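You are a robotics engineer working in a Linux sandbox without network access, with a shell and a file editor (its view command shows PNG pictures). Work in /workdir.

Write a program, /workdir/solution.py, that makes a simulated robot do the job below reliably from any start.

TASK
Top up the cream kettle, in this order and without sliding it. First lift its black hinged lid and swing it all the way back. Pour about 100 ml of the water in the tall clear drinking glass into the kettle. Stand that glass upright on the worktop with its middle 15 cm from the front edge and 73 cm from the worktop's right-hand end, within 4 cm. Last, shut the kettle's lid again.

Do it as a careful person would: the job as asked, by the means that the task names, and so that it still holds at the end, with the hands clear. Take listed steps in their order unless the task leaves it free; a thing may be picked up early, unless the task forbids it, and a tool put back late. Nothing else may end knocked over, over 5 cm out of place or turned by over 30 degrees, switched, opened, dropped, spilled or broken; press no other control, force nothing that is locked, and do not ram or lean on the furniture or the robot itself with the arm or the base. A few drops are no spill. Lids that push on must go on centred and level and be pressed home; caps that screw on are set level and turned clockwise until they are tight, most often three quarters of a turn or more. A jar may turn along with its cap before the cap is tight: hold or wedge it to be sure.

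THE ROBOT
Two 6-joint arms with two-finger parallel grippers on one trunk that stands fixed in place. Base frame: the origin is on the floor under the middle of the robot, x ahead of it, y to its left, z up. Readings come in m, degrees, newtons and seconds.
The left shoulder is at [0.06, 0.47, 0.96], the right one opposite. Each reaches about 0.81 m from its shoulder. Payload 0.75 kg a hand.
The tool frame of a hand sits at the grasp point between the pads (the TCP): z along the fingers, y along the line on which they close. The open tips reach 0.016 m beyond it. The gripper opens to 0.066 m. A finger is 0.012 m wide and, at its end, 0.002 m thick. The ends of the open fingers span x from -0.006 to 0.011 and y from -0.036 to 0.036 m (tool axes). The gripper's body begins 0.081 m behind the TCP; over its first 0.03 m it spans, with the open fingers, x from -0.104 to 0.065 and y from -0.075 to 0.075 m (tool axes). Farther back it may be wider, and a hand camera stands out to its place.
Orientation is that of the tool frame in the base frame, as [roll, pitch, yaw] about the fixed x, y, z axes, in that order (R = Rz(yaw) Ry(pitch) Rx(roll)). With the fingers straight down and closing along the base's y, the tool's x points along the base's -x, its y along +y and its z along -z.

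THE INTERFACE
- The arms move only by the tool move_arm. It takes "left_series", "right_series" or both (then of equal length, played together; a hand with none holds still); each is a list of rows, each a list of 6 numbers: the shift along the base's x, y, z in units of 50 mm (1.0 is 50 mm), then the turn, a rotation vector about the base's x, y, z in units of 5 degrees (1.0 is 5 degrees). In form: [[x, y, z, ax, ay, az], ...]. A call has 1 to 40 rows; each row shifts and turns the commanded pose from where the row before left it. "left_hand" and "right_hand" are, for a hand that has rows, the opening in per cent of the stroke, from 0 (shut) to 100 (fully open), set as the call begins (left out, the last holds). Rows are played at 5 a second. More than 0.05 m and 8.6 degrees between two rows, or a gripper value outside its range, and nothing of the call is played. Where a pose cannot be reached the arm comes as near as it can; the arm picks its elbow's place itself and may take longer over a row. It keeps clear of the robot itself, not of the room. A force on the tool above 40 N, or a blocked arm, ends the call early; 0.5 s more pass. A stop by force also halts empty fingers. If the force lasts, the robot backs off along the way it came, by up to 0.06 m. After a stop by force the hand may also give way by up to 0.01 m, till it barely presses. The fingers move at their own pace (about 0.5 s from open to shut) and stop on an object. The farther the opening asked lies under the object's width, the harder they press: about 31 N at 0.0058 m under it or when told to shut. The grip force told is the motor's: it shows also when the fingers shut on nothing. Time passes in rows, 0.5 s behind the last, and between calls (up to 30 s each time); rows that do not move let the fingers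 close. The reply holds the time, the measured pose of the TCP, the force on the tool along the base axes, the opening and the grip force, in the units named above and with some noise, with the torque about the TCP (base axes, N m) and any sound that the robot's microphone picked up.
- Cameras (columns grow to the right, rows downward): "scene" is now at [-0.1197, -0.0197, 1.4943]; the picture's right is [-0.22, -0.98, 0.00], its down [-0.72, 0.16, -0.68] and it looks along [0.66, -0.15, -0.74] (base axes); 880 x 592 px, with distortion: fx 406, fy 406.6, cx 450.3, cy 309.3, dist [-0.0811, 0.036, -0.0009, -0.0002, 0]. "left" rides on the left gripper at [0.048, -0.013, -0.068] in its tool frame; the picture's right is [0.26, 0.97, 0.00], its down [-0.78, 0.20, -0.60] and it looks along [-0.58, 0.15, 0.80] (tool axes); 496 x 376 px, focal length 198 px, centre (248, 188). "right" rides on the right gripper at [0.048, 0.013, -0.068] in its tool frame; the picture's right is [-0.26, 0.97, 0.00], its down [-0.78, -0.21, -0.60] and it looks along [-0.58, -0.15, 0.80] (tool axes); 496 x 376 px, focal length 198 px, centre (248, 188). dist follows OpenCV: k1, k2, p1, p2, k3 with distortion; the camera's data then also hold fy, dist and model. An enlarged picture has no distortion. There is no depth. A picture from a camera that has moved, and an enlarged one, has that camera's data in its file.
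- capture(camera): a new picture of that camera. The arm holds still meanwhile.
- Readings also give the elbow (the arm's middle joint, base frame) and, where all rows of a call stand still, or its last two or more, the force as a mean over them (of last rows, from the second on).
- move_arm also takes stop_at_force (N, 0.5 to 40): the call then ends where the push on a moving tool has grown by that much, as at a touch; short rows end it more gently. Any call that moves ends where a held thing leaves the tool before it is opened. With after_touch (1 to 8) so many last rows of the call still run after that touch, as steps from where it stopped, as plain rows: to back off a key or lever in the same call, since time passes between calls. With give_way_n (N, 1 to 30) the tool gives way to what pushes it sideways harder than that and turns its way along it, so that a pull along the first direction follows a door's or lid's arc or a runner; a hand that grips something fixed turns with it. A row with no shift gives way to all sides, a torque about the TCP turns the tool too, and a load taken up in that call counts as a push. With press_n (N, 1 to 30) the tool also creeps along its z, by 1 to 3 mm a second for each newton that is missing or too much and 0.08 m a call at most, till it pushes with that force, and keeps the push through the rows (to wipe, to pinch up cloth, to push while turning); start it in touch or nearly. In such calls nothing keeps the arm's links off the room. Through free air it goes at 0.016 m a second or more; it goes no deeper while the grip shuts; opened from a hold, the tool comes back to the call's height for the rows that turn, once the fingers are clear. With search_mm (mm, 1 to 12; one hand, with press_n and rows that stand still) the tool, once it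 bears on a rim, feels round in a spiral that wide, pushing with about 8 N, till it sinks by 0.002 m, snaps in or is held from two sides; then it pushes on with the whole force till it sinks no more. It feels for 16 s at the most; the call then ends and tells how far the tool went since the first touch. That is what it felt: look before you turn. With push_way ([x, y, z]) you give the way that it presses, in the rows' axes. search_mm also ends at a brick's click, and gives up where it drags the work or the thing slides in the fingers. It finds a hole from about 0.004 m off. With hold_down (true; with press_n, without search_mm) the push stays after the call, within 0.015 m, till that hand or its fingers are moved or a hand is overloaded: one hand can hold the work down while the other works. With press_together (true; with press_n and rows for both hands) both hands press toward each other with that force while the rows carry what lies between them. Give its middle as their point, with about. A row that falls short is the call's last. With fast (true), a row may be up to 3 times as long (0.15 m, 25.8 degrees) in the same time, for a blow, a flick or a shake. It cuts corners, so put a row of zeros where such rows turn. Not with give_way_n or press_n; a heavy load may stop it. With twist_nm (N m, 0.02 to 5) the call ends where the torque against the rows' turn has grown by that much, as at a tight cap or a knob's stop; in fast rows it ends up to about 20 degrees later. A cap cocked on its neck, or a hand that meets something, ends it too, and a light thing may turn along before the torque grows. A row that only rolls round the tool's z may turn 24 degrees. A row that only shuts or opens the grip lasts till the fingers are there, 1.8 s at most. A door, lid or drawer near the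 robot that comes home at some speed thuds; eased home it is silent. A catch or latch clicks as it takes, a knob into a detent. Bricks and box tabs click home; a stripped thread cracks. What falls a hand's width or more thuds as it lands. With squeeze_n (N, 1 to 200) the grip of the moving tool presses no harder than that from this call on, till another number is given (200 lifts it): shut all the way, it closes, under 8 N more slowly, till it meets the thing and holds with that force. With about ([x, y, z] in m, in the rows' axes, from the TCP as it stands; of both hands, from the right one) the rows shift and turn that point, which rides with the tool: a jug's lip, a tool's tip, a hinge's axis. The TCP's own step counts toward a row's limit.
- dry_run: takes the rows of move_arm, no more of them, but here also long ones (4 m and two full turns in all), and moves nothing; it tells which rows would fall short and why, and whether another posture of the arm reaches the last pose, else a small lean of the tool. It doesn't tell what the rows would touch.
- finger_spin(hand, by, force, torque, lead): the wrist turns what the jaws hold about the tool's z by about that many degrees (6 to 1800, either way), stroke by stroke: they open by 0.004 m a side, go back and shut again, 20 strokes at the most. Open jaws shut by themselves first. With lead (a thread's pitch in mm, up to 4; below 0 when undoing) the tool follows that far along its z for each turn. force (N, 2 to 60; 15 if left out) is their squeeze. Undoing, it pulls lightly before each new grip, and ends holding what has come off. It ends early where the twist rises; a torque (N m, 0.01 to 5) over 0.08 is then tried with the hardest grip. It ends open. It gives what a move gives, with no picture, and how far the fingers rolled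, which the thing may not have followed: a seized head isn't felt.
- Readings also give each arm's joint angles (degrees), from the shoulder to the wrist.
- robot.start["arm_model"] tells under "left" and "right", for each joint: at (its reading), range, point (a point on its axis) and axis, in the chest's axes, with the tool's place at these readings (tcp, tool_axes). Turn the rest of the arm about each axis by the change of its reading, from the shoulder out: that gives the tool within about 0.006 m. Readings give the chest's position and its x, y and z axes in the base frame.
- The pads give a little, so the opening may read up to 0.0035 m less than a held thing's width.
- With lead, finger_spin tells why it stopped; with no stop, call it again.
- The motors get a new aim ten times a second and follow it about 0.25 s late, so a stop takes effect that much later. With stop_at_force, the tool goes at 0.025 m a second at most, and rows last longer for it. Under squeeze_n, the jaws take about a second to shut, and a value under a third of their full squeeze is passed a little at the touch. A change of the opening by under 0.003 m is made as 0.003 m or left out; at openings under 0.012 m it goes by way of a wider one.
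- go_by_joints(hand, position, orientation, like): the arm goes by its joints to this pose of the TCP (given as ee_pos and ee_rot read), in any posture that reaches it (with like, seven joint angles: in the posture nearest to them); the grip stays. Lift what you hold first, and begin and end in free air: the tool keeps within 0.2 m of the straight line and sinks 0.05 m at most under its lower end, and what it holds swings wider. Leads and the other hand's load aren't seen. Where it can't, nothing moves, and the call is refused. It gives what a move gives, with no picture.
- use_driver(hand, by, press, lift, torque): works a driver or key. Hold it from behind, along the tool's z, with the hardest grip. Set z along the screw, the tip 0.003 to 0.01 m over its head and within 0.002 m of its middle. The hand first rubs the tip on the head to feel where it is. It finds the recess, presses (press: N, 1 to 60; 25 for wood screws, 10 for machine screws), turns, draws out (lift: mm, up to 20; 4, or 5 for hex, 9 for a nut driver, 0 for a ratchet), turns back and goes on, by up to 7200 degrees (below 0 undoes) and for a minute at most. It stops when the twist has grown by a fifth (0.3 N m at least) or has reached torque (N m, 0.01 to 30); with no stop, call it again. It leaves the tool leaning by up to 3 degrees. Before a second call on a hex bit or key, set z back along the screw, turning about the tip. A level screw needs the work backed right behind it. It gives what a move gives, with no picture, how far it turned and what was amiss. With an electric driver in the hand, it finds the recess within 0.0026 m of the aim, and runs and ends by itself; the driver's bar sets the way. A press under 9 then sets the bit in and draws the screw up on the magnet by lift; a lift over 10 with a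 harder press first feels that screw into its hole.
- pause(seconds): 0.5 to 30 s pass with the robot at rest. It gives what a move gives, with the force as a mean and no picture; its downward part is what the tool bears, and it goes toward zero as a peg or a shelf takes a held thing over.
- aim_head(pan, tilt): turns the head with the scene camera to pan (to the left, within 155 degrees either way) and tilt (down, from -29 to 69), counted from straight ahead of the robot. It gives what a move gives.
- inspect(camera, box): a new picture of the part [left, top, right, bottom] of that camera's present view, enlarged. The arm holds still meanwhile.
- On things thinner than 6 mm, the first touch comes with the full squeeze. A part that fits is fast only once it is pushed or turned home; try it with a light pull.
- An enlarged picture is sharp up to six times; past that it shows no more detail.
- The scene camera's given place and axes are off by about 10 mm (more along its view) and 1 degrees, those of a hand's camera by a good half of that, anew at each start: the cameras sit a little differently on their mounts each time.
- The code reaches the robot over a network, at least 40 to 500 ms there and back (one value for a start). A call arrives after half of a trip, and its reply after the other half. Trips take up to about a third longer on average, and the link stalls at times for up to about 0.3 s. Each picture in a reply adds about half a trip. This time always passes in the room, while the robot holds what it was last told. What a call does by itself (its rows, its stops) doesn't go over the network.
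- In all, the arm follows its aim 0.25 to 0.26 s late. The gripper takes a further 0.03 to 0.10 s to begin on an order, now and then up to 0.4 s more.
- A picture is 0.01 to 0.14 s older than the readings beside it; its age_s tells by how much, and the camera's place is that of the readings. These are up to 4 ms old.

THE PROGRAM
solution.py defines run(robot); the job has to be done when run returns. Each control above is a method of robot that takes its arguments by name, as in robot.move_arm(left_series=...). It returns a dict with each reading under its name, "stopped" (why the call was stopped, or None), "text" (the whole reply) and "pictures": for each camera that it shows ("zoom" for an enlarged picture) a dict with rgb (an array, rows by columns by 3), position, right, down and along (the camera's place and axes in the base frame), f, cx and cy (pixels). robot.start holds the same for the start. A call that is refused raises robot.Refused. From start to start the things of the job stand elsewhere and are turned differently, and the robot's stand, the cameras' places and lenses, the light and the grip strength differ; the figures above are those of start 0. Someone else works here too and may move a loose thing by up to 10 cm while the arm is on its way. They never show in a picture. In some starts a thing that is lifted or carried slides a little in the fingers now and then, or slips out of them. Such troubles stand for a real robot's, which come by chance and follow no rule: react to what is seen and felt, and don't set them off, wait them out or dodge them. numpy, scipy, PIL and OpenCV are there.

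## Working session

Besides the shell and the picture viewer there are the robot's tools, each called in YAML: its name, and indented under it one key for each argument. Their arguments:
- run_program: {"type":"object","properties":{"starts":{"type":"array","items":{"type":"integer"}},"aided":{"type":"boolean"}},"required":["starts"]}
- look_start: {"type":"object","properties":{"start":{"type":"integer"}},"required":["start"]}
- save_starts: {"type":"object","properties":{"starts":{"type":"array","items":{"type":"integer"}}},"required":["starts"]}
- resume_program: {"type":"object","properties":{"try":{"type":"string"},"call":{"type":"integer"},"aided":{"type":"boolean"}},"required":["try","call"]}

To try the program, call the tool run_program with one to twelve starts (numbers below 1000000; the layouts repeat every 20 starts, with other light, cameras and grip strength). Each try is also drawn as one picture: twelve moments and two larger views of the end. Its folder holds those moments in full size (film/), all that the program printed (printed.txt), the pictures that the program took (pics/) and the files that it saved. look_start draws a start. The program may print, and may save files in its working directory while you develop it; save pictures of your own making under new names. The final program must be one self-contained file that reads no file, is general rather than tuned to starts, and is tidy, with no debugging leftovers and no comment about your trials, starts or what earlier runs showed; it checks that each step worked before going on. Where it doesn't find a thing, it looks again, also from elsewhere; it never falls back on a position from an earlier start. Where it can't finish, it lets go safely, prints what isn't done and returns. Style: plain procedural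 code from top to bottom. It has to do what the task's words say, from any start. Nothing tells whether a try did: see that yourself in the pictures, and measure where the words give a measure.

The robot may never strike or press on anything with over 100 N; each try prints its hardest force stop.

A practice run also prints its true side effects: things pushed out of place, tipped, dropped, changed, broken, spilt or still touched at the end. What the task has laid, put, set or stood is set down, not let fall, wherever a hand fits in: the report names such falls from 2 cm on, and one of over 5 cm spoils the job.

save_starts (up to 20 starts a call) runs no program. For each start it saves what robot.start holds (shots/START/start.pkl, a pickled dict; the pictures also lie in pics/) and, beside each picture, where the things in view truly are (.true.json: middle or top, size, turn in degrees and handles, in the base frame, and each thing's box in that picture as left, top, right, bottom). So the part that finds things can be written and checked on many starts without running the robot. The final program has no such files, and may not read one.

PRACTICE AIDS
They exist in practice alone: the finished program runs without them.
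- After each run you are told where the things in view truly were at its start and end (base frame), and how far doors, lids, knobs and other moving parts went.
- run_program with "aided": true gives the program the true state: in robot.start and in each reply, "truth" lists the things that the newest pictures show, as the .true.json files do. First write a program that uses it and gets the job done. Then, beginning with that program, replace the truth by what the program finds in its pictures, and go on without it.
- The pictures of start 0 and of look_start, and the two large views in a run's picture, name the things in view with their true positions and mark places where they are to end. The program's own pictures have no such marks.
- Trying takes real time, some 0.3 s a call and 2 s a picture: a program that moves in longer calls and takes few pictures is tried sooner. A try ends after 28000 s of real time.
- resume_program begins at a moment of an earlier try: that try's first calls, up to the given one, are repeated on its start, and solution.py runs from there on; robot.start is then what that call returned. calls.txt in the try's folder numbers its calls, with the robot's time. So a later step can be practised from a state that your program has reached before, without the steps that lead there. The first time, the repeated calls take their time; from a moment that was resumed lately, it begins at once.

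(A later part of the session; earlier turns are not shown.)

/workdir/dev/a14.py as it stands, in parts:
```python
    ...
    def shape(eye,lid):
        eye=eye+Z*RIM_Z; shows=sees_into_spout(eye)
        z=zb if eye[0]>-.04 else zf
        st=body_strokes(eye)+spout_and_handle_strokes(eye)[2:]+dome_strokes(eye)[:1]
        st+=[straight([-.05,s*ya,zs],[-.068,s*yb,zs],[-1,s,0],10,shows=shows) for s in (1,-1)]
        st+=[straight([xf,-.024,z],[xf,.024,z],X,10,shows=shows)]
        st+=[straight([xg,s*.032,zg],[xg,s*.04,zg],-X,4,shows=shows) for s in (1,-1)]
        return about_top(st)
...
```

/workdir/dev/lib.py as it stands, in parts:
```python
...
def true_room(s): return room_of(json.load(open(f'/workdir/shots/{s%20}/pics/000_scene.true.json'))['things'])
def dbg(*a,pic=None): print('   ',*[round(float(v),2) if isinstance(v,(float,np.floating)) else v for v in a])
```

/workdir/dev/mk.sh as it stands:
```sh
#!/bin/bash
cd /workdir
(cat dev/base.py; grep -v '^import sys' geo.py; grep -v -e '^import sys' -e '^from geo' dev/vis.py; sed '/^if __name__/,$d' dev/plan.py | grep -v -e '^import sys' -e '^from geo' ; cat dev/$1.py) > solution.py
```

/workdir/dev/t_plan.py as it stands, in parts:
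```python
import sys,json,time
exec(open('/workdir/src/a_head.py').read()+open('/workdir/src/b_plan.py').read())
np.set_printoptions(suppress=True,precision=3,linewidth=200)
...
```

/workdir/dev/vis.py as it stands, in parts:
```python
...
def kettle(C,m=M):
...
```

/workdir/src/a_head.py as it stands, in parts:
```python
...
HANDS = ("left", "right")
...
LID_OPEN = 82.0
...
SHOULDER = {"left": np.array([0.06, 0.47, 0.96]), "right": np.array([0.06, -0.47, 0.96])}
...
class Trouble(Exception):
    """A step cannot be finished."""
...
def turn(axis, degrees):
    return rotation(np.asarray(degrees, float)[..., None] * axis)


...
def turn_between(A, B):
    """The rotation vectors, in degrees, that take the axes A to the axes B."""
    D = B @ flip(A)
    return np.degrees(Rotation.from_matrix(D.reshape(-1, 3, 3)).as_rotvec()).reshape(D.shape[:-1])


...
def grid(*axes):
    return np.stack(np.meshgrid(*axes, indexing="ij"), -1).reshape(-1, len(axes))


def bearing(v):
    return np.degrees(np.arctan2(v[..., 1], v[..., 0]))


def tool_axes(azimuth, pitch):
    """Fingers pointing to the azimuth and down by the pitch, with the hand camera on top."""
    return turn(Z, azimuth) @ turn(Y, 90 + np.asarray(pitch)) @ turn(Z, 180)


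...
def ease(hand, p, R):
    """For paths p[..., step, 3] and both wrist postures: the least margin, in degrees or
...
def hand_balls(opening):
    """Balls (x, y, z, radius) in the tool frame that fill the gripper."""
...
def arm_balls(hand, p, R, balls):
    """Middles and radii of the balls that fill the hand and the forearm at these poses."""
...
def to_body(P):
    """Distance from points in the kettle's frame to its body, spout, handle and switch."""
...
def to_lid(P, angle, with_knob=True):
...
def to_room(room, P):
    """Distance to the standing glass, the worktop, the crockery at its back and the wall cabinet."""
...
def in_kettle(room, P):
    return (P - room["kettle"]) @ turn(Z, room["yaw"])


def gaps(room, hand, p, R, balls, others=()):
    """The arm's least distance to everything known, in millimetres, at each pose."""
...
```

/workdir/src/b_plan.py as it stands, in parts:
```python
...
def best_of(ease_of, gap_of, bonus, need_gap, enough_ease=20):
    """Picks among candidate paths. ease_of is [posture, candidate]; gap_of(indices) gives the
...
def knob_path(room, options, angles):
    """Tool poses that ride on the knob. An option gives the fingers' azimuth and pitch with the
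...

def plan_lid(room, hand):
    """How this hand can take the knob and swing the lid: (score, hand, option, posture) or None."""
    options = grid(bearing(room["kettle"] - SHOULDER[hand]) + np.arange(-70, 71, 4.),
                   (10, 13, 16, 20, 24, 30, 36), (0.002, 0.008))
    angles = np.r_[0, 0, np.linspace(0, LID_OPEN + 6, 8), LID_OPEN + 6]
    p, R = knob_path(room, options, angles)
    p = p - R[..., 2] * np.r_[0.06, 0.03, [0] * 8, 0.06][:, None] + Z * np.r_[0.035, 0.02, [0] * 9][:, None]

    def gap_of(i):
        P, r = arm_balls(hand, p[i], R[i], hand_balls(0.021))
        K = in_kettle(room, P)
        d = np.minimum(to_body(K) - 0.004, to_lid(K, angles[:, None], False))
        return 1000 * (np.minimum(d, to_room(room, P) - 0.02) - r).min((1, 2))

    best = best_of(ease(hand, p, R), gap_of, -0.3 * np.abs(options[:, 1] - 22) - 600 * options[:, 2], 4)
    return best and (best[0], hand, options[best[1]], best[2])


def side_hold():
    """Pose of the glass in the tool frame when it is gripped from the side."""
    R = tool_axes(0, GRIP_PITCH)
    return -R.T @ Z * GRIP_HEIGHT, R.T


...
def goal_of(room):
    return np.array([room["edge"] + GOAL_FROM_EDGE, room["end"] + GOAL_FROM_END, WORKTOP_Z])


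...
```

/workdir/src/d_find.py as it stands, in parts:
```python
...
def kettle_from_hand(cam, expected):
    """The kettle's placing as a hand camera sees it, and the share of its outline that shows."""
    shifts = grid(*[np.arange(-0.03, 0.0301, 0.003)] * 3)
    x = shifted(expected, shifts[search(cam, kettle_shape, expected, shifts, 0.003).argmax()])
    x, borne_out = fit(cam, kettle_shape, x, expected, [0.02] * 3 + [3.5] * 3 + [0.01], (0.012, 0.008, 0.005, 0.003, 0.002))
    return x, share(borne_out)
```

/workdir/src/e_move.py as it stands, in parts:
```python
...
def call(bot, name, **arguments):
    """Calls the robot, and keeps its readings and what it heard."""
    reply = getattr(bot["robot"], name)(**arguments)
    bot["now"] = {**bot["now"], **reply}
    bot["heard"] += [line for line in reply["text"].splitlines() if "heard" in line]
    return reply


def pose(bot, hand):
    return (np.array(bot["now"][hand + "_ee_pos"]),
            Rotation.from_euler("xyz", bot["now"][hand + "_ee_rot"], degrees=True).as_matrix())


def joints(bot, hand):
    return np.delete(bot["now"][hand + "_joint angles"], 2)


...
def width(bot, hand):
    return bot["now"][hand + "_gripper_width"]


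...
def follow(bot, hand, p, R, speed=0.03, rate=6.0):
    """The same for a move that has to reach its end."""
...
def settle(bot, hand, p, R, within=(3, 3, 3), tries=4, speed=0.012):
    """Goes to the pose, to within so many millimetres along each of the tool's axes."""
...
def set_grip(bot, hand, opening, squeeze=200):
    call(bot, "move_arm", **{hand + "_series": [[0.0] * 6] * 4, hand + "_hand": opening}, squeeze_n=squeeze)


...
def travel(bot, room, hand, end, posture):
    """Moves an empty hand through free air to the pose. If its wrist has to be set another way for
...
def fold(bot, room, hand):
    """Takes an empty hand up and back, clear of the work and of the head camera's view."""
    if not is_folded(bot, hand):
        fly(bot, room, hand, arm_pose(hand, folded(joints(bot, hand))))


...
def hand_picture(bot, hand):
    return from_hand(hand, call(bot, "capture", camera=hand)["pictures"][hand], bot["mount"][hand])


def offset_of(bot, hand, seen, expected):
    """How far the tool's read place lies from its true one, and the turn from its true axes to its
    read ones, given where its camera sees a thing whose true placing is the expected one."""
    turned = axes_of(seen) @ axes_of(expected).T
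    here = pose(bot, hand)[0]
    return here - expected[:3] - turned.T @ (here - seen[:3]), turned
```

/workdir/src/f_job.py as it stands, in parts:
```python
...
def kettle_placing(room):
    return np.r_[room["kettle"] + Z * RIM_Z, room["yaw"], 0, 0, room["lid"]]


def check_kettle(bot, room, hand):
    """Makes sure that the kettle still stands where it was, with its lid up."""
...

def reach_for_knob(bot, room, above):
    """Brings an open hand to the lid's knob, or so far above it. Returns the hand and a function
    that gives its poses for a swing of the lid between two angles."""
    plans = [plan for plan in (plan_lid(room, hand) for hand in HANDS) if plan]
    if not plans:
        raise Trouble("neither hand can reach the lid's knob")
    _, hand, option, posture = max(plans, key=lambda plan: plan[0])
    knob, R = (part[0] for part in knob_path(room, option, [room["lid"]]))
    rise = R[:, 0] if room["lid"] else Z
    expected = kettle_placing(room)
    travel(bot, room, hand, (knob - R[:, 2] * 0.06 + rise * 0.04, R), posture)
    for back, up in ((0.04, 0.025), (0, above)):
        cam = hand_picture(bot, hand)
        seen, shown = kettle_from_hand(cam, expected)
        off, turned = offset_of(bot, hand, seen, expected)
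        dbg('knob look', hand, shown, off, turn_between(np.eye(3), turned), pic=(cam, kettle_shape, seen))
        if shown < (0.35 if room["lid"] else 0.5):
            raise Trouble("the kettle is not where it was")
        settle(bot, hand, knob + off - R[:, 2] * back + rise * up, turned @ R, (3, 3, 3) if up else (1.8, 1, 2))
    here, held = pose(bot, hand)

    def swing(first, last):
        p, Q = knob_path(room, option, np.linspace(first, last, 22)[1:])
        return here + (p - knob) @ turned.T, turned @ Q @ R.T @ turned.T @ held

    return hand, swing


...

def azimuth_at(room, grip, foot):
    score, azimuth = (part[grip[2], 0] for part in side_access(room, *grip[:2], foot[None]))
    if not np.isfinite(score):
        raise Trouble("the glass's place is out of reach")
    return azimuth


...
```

```bash
cd /workdir
python3 - <<'E'
def sub(path,old,new):
    s=open(path).read(); assert old in s,(path,old[:60]); open(path,'w').write(s.replace(old,new))
def between(path,a,b,new):
    s=open(path).read(); i=s.index(a); j=s.index(b,i); open(path,'w').write(s[:i]+new+s[j:])
B='src/b_plan.py'; F='src/f_job.py'
between(B,'def plan_lid(','def side_hold','''def aloof(p, R):
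    """The same poses drawn back and up, from where the hand camera sees the kettle."""
    return p - R[..., 2] * 0.04 + Z * 0.025, R


def plan_opening(room, hand):
    """How this hand can take the knob and swing the lid: (score, option, posture) or None."""
    options = grid(bearing(room["kettle"] - SHOULDER[hand]) + np.arange(-70, 71, 4.),
                   (10, 13, 16, 20, 24, 30, 36), (0.002, 0.008))
    angles = np.linspace(0, LID_OPEN, 8)
    p, R = knob_path(room, options, angles)
    above = aloof(p, R)[0]

    def gap_of(i):
        P, r = arm_balls(hand, p[i], R[i], hand_balls(0.021))
        K = in_kettle(room, P)
        d = np.minimum(to_body(K) - 0.004, to_lid(K, angles[:, None], False))
        return np.minimum(1000 * (np.minimum(d, to_room(room, P) - 0.02) - r).min((1, 2)),
                          gaps(room, hand, above[i], R[i], hand_balls(0.066)).min(1) - 14)

    best = best_of(ease(hand, np.concatenate([above[:, ::-1], p], 1), np.concatenate([R[:, ::-1], R], 1)), gap_of,
                   -0.3 * np.abs(options[:, 1] - 22) - 600 * options[:, 2], 4, 26)
    return best and (best[0], options[best[1]], best[2])


def sweep_path(room, options):
    """Tool poses that take the fingertips from behind the raised lid to above the kettle's middle.
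    An option gives the fingers' azimuth and pitch."""
    p = room["kettle"] + grid(np.linspace(0.125, 0.015, 4), [0], [0.275]) @ turn(Z, room["yaw"]).T
    R = tool_axes(options[..., 0], options[..., 1])[..., None, :, :] + np.zeros((len(p), 1, 1))
    return np.broadcast_to(p, R.shape[:-1]), R


def plan_shutting(room, hand):
    """How this hand can tip the lid shut: (score, option, posture) or None."""
    options = grid(bearing(room["kettle"] - SHOULDER[hand]) + np.arange(-70, 71, 5.), np.arange(0, 71, 7.))
    p, R = sweep_path(room, options)
    best = best_of(ease(hand, p, R), lambda i: np.minimum(gaps(room, hand, p[i, 0], R[i, 0], hand_balls(0)),
                                                          gaps({**room, "lid": 0}, hand, p[i], R[i], hand_balls(0)).min(1)),
                   -0.05 * np.abs(options[:, 1] - 30), 28)
    return best and (best[0], options[best[1]], best[2])


def choose_hand(room, plan):
    """The hand for which this planner finds the better way, its option and its wrist's posture."""
    found = [(*best, hand) for hand in HANDS for best in [plan(room, hand)] if best]
    if not found:
        raise Trouble("neither hand can reach the lid")
    _, option, posture, hand = max(found, key=lambda way: way[0])
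    return hand, option, posture


''')
between(F,'def reach_for_knob','def azimuth_at','''def rehearse_swing(bot, room, hand, option, posture):
    """Takes the open hand backward along the lid's swing, clear of the kettle, and looks at the
    kettle on the way. Returns the hand's offset as a polynomial of the lid's angle, its last offset,
    and the turn of its axes."""
    angles, expected = np.linspace(LID_OPEN, 0, 25), kettle_placing(room)
    p, R = aloof(*knob_path(room, option, angles))
    travel(bot, room, hand, (p[0], R[0]), posture)
    looks = []
    for k in range(0, len(angles), 4):
        if looks:
            follow(bot, hand, p[k - 3:k + 1] + off, turned @ R[k - 3:k + 1], 0.012, 4.0)
        cam = hand_picture(bot, hand)
        seen, shown = kettle_from_hand(cam, expected)
        off, turned = offset_of(bot, hand, seen, expected)
        dbg('knob look', hand, angles[k], shown, off, turn_between(np.eye(3), turned), joints(bot, hand), pic=(cam, kettle_shape, seen))
        if shown < 0.45:
            raise Trouble("the kettle is not where it was")
        looks.append(off)
    return np.polyfit(angles[::4], looks, 2), off, turned


def open_lid(bot, room, V):
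    """Lifts the lid by its knob and swings it back, in short steps that each make up for the last."""
    hand, option, posture = choose_hand(room, plan_opening)
    drift, off, turned = rehearse_swing(bot, room, hand, option, posture)
    angles = np.r_[0, 2, 4.5, 8, np.linspace(13, V['end'], 12)]
    p, R = knob_path(room, option, angles)
    p, R = p + off + angles[:, None] ** [2, 1] @ drift[:2], turned @ R
    settle(bot, hand, p[0], R[0], (1.5, 0.8, 2))
    set_grip(bot, hand, 0, V['squeeze'])
    dbg('knob grip', width(bot, hand), (pose(bot, hand)[0] - p[0]) @ R[0] * 1000, option)
    if not 0.017 < width(bot, hand) < 0.03:
        raise Trouble("the lid's knob was missed")
    p = p + R @ ((pose(bot, hand)[0] - p[0]) @ R[0])
    K = turn(Z, room['yaw']); errs = []
    for k in range(1, len(p)):
        follow(bot, hand, p[k], R[k], 0.005, 3.0)
        errs.append((pose(bot, hand)[0] - p[k]) @ K @ turn(Y, angles[k]) * 1000)
    e = np.array(errs).round().astype(int)
    dbg('swung', width(bot, hand), 'in', e[:, 0], 'side', e[:, 1], 'on', e[:, 2], pic=(call(bot, "capture", camera=hand)["pictures"][hand], None, None))
    set_grip(bot, hand, 100)
    room["lid"] = LID_OPEN
    here, R = pose(bot, hand)
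    follow(bot, hand, here - R[:, 2] * 0.06 + R[:, 0] * 0.025, R)
    fold(bot, room, hand)


def shut_lid(bot, room):
    """Tips the lid forward with the fingertips, which cannot drag the kettle, till it sinks shut."""
    hand, option, posture = choose_hand(room, plan_shutting)
    p, R = sweep_path(room, option)
    set_grip(bot, hand, 0)
    travel(bot, room, hand, (p[0], R[0]), posture)
    check_kettle(bot, room, hand)
    follow(bot, hand, p, R, 0.007)
    room["lid"] = 0
    dbg('shut', hand, option, bot['heard']); bot['heard'] = []
    fold(bot, room, hand)
    set_grip(bot, hand, 100)


''')
E
cat > dev/t_lid.py <<'E'
from lib import *
for s in range(20):
    room=true_room(s); out=[]
    for plan,lid in ((plan_opening,0),(plan_shutting,82)):
      room['lid']=lid
      if lid: room['glass']=goal_of(room)
      for h in HANDS:
        p=plan(room,h); out.append(f'{h[0]} '+('-' if not p else f'{p[0]:.1f} az{p[1][0]-bearing(room["kettle"]-SHOULDER[h]):.0f} {p[1][1:]} post{p[2]}'))
    print(s,round(room['yaw']),' | '.join(out))
E
cd dev; time python3 t_lid.py
```

```text
0 68 l 13.3 az26 [13.     0.008] post0 | r - | l 19.2 az-10 [14.] post0 | r -
1 -70 l - | r 21.1 az-54 [16.     0.002] post0 | l - | r 19.9 az10 [28.] post0
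2 -24 l - | r 24.2 az42 [20.     0.002] post0 | l - | r 18.9 az25 [7.] post0
3 -165 l 13.7 az10 [20.     0.002] post1 | r 24.2 az26 [20.     0.002] post0 | l 19.2 az10 [14.] post0 | r 19.9 az30 [28.] post0
4 27 l 24.2 az-22 [20.     0.002] post0 | r - | l 19.9 az-10 [28.] post0 | r -26.2 az40 [7.] post0
5 -107 l - | r 24.2 az-34 [20.     0.002] post0 | l - | r 19.9 az-45 [28.] post0
6 21 l -4.3 az-26 [13.     0.008] post0 | r - | l -16.1 az-10 [0.] post0 | r -
7 92 l 24.2 az34 [20.     0.002] post0 | r 6.1 az-70 [16.     0.002] post0 | l 19.9 az25 [28.] post0 | r 12.9 az-55 [7.] post0
8 20 l 15.5 az-22 [13.     0.008] post1 | r - | l -2.5 az-15 [0.] post0 | r -10.6 az40 [7.] post0
9 19 l 23.0 az-22 [16.     0.002] post1 | r -4.9 az70 [13.     0.008] post0 | l 17.5 az-15 [0.] post0 | r 8.7 az60 [0.] post0
10 133 l 23.6 az-46 [20.     0.002] post0 | r 24.2 az-38 [20.     0.002] post0 | l 19.9 az-40 [28.] post0 | r 19.9 az-15 [28.] post0
11 -104 l 18.2 az42 [13.     0.008] post1 | r 20.6 az-34 [20.     0.002] post0 | l 8.2 az35 [0.] post0 | r 19.6 az-30 [21.] post0
12 79 l 4.0 az18 [13.     0.008] post0 | r - | l 16.0 az25 [0.] post0 | r -
13 -156 l 23.1 az-42 [20.     0.002] post0 | r 2.7 az42 [16.     0.002] post0 | l 19.9 az20 [28.] post0 | r 19.6 az20 [21.] post0
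14 96 l 20.0 az22 [16.     0.002] post0 | r -26.8 az-54 [10.     0.008] post0 | l 19.6 az15 [21.] post0 | r -10.8 az-25 [0.] post0
15 104 l 16.3 az22 [16.     0.008] post0 | r - | l 18.9 az30 [7.] post0 | r -
16 -142 l 24.2 az18 [20.     0.002] post0 | r - | l 18.9 az15 [7.] post0 | r 18.5 az35 [0.] post0
17 135 l - | r 24.2 az-26 [20.     0.002] post1 | l -24.5 az-20 [0.] post0 | r 19.6 az-10 [21.] post0
18 68 l 21.8 az50 [16.     0.002] post0 | r - | l 19.9 az35 [28.] post0 | r -
19 -95 l - | r 24.2 az-34 [20.     0.002] post0 | l - | r 19.9 az-35 [28.] post0
real	0m1.463s
user	0m1.349s
sys	0m0.204s
```

```bash
cd /workdir && python3 - <<'E'
def sub(path,old,new):
    s=open(path).read(); assert old in s,(path,old[:60]); open(path,'w').write(s.replace(old,new))
B='src/b_plan.py'
sub(B,'''    An option gives the fingers' azimuth and pitch."""
    p = room["kettle"] + grid(np.linspace(0.125, 0.015, 4), [0], [0.275]) @ turn(Z, room["yaw"]).T
    R = tool_axes(options[..., 0], options[..., 1])[..., None, :, :] + np.zeros((len(p), 1, 1))
    return np.broadcast_to(p, R.shape[:-1]), R
''','''    An option gives the fingers' azimuth and pitch, and how far to the side they pass."""
    way = grid(np.linspace(0.125, 0.015, 4), [0], [0.275]) + options[..., 2, None, None] * Y
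    p = room["kettle"] + way @ turn(Z, room["yaw"]).T
    return p, np.broadcast_to(tool_axes(options[..., 0], options[..., 1])[..., None, :, :], p.shape + (3,))
''')
sub(B,'np.arange(-70, 71, 5.), np.arange(0, 71, 7.))','np.arange(-70, 71, 5.), np.arange(-14, 57, 7.),\n                   np.linspace(-0.036, 0.036, 5))')
sub(B,'-0.05 * np.abs(options[:, 1] - 30), 28)','-0.05 * np.abs(options[:, 1] - 25) - 100 * np.abs(options[:, 2] - 0.0), 28)'.replace(' - 0.0',''))
E
cd dev; python3 t_lid.py | cut -d'|' -f1,3,4 | sed 's/ [lr] [^|]*|/ |/'
```

```text
0 68 | l 19.4 az-10 [14.  0.] post0 | r 6.8 az-40 [-7.     0.036] post0
1 -70 | l - | r 19.9 az15 [28.  0.] post0
2 -24 | l -1.9 az-30 [-14.      0.036] post0 | r 19.1 az25 [7. 0.] post0
3 -165 | l 19.4 az10 [14.  0.] post0 | r 19.9 az25 [28.  0.] post0
4 27 | l 19.9 az-15 [28.  0.] post0 | r 14.2 az40 [-7.    -0.036] post0
5 -107 | l 12.7 az15 [-14.     -0.036] post0 | r 19.9 az-45 [28.  0.] post0
6 21 | l 6.5 az-10 [-7.     0.018] post0 | r -3.0 az25 [-7.    -0.036] post0
7 92 | l 19.9 az25 [28.  0.] post0 | r 18.0 az-45 [21.     0.018] post0
8 20 | l 13.3 az-10 [14.     0.036] post0 | r 15.5 az40 [ 7.    -0.036] post0
9 19 | l 17.8 az-15 [0. 0.] post0 | r 17.6 az50 [14.    -0.018] post0
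10 133 | l 19.9 az-40 [28.  0.] post0 | r 19.9 az-20 [28.  0.] post0
11 -104 | l 17.6 az25 [14.    -0.018] post0 | r 19.8 az-25 [21.  0.] post0
12 79 | l 17.1 az-10 [14.     0.018] post0 | r 12.7 az-35 [-14.      0.036] post0
13 -156 | l 19.9 az10 [28.  0.] post0 | r 19.8 az20 [21.  0.] post0
14 96 | l 19.8 az15 [21.  0.] post0 | r 15.9 az-15 [14.     0.036] post0
15 104 | l 19.1 az25 [7. 0.] post0 | r 14.8 az-15 [-7.     0.036] post0
16 -142 | l 19.1 az15 [7. 0.] post0 | r 18.8 az35 [0. 0.] post0
17 135 | l -6.2 az20 [-14.      0.036] post0 | r 19.8 az-10 [21.  0.] post0
18 68 | l 19.9 az25 [28.  0.] post0 | r -0.9 az-40 [-14.      0.036] post0
19 -95 | l 0.1 az10 [-14.     -0.036] post0 | r 19.9 az-30 [28.  0.] post0
```

```bash
cd /workdir; wc -l src/*.py; cat src/mk.sh
```

```text
  229 src/a_head.py
  250 src/b_plan.py
  273 src/c_vision.py
  186 src/d_find.py
  168 src/e_move.py
  340 src/f_job.py
   23 src/z_dbg.py
 1469 total
#!/bin/bash
cd /workdir/src && cat [a-z]_*.py > ../solution.py && python3 -m py_compile ../solution.py
```

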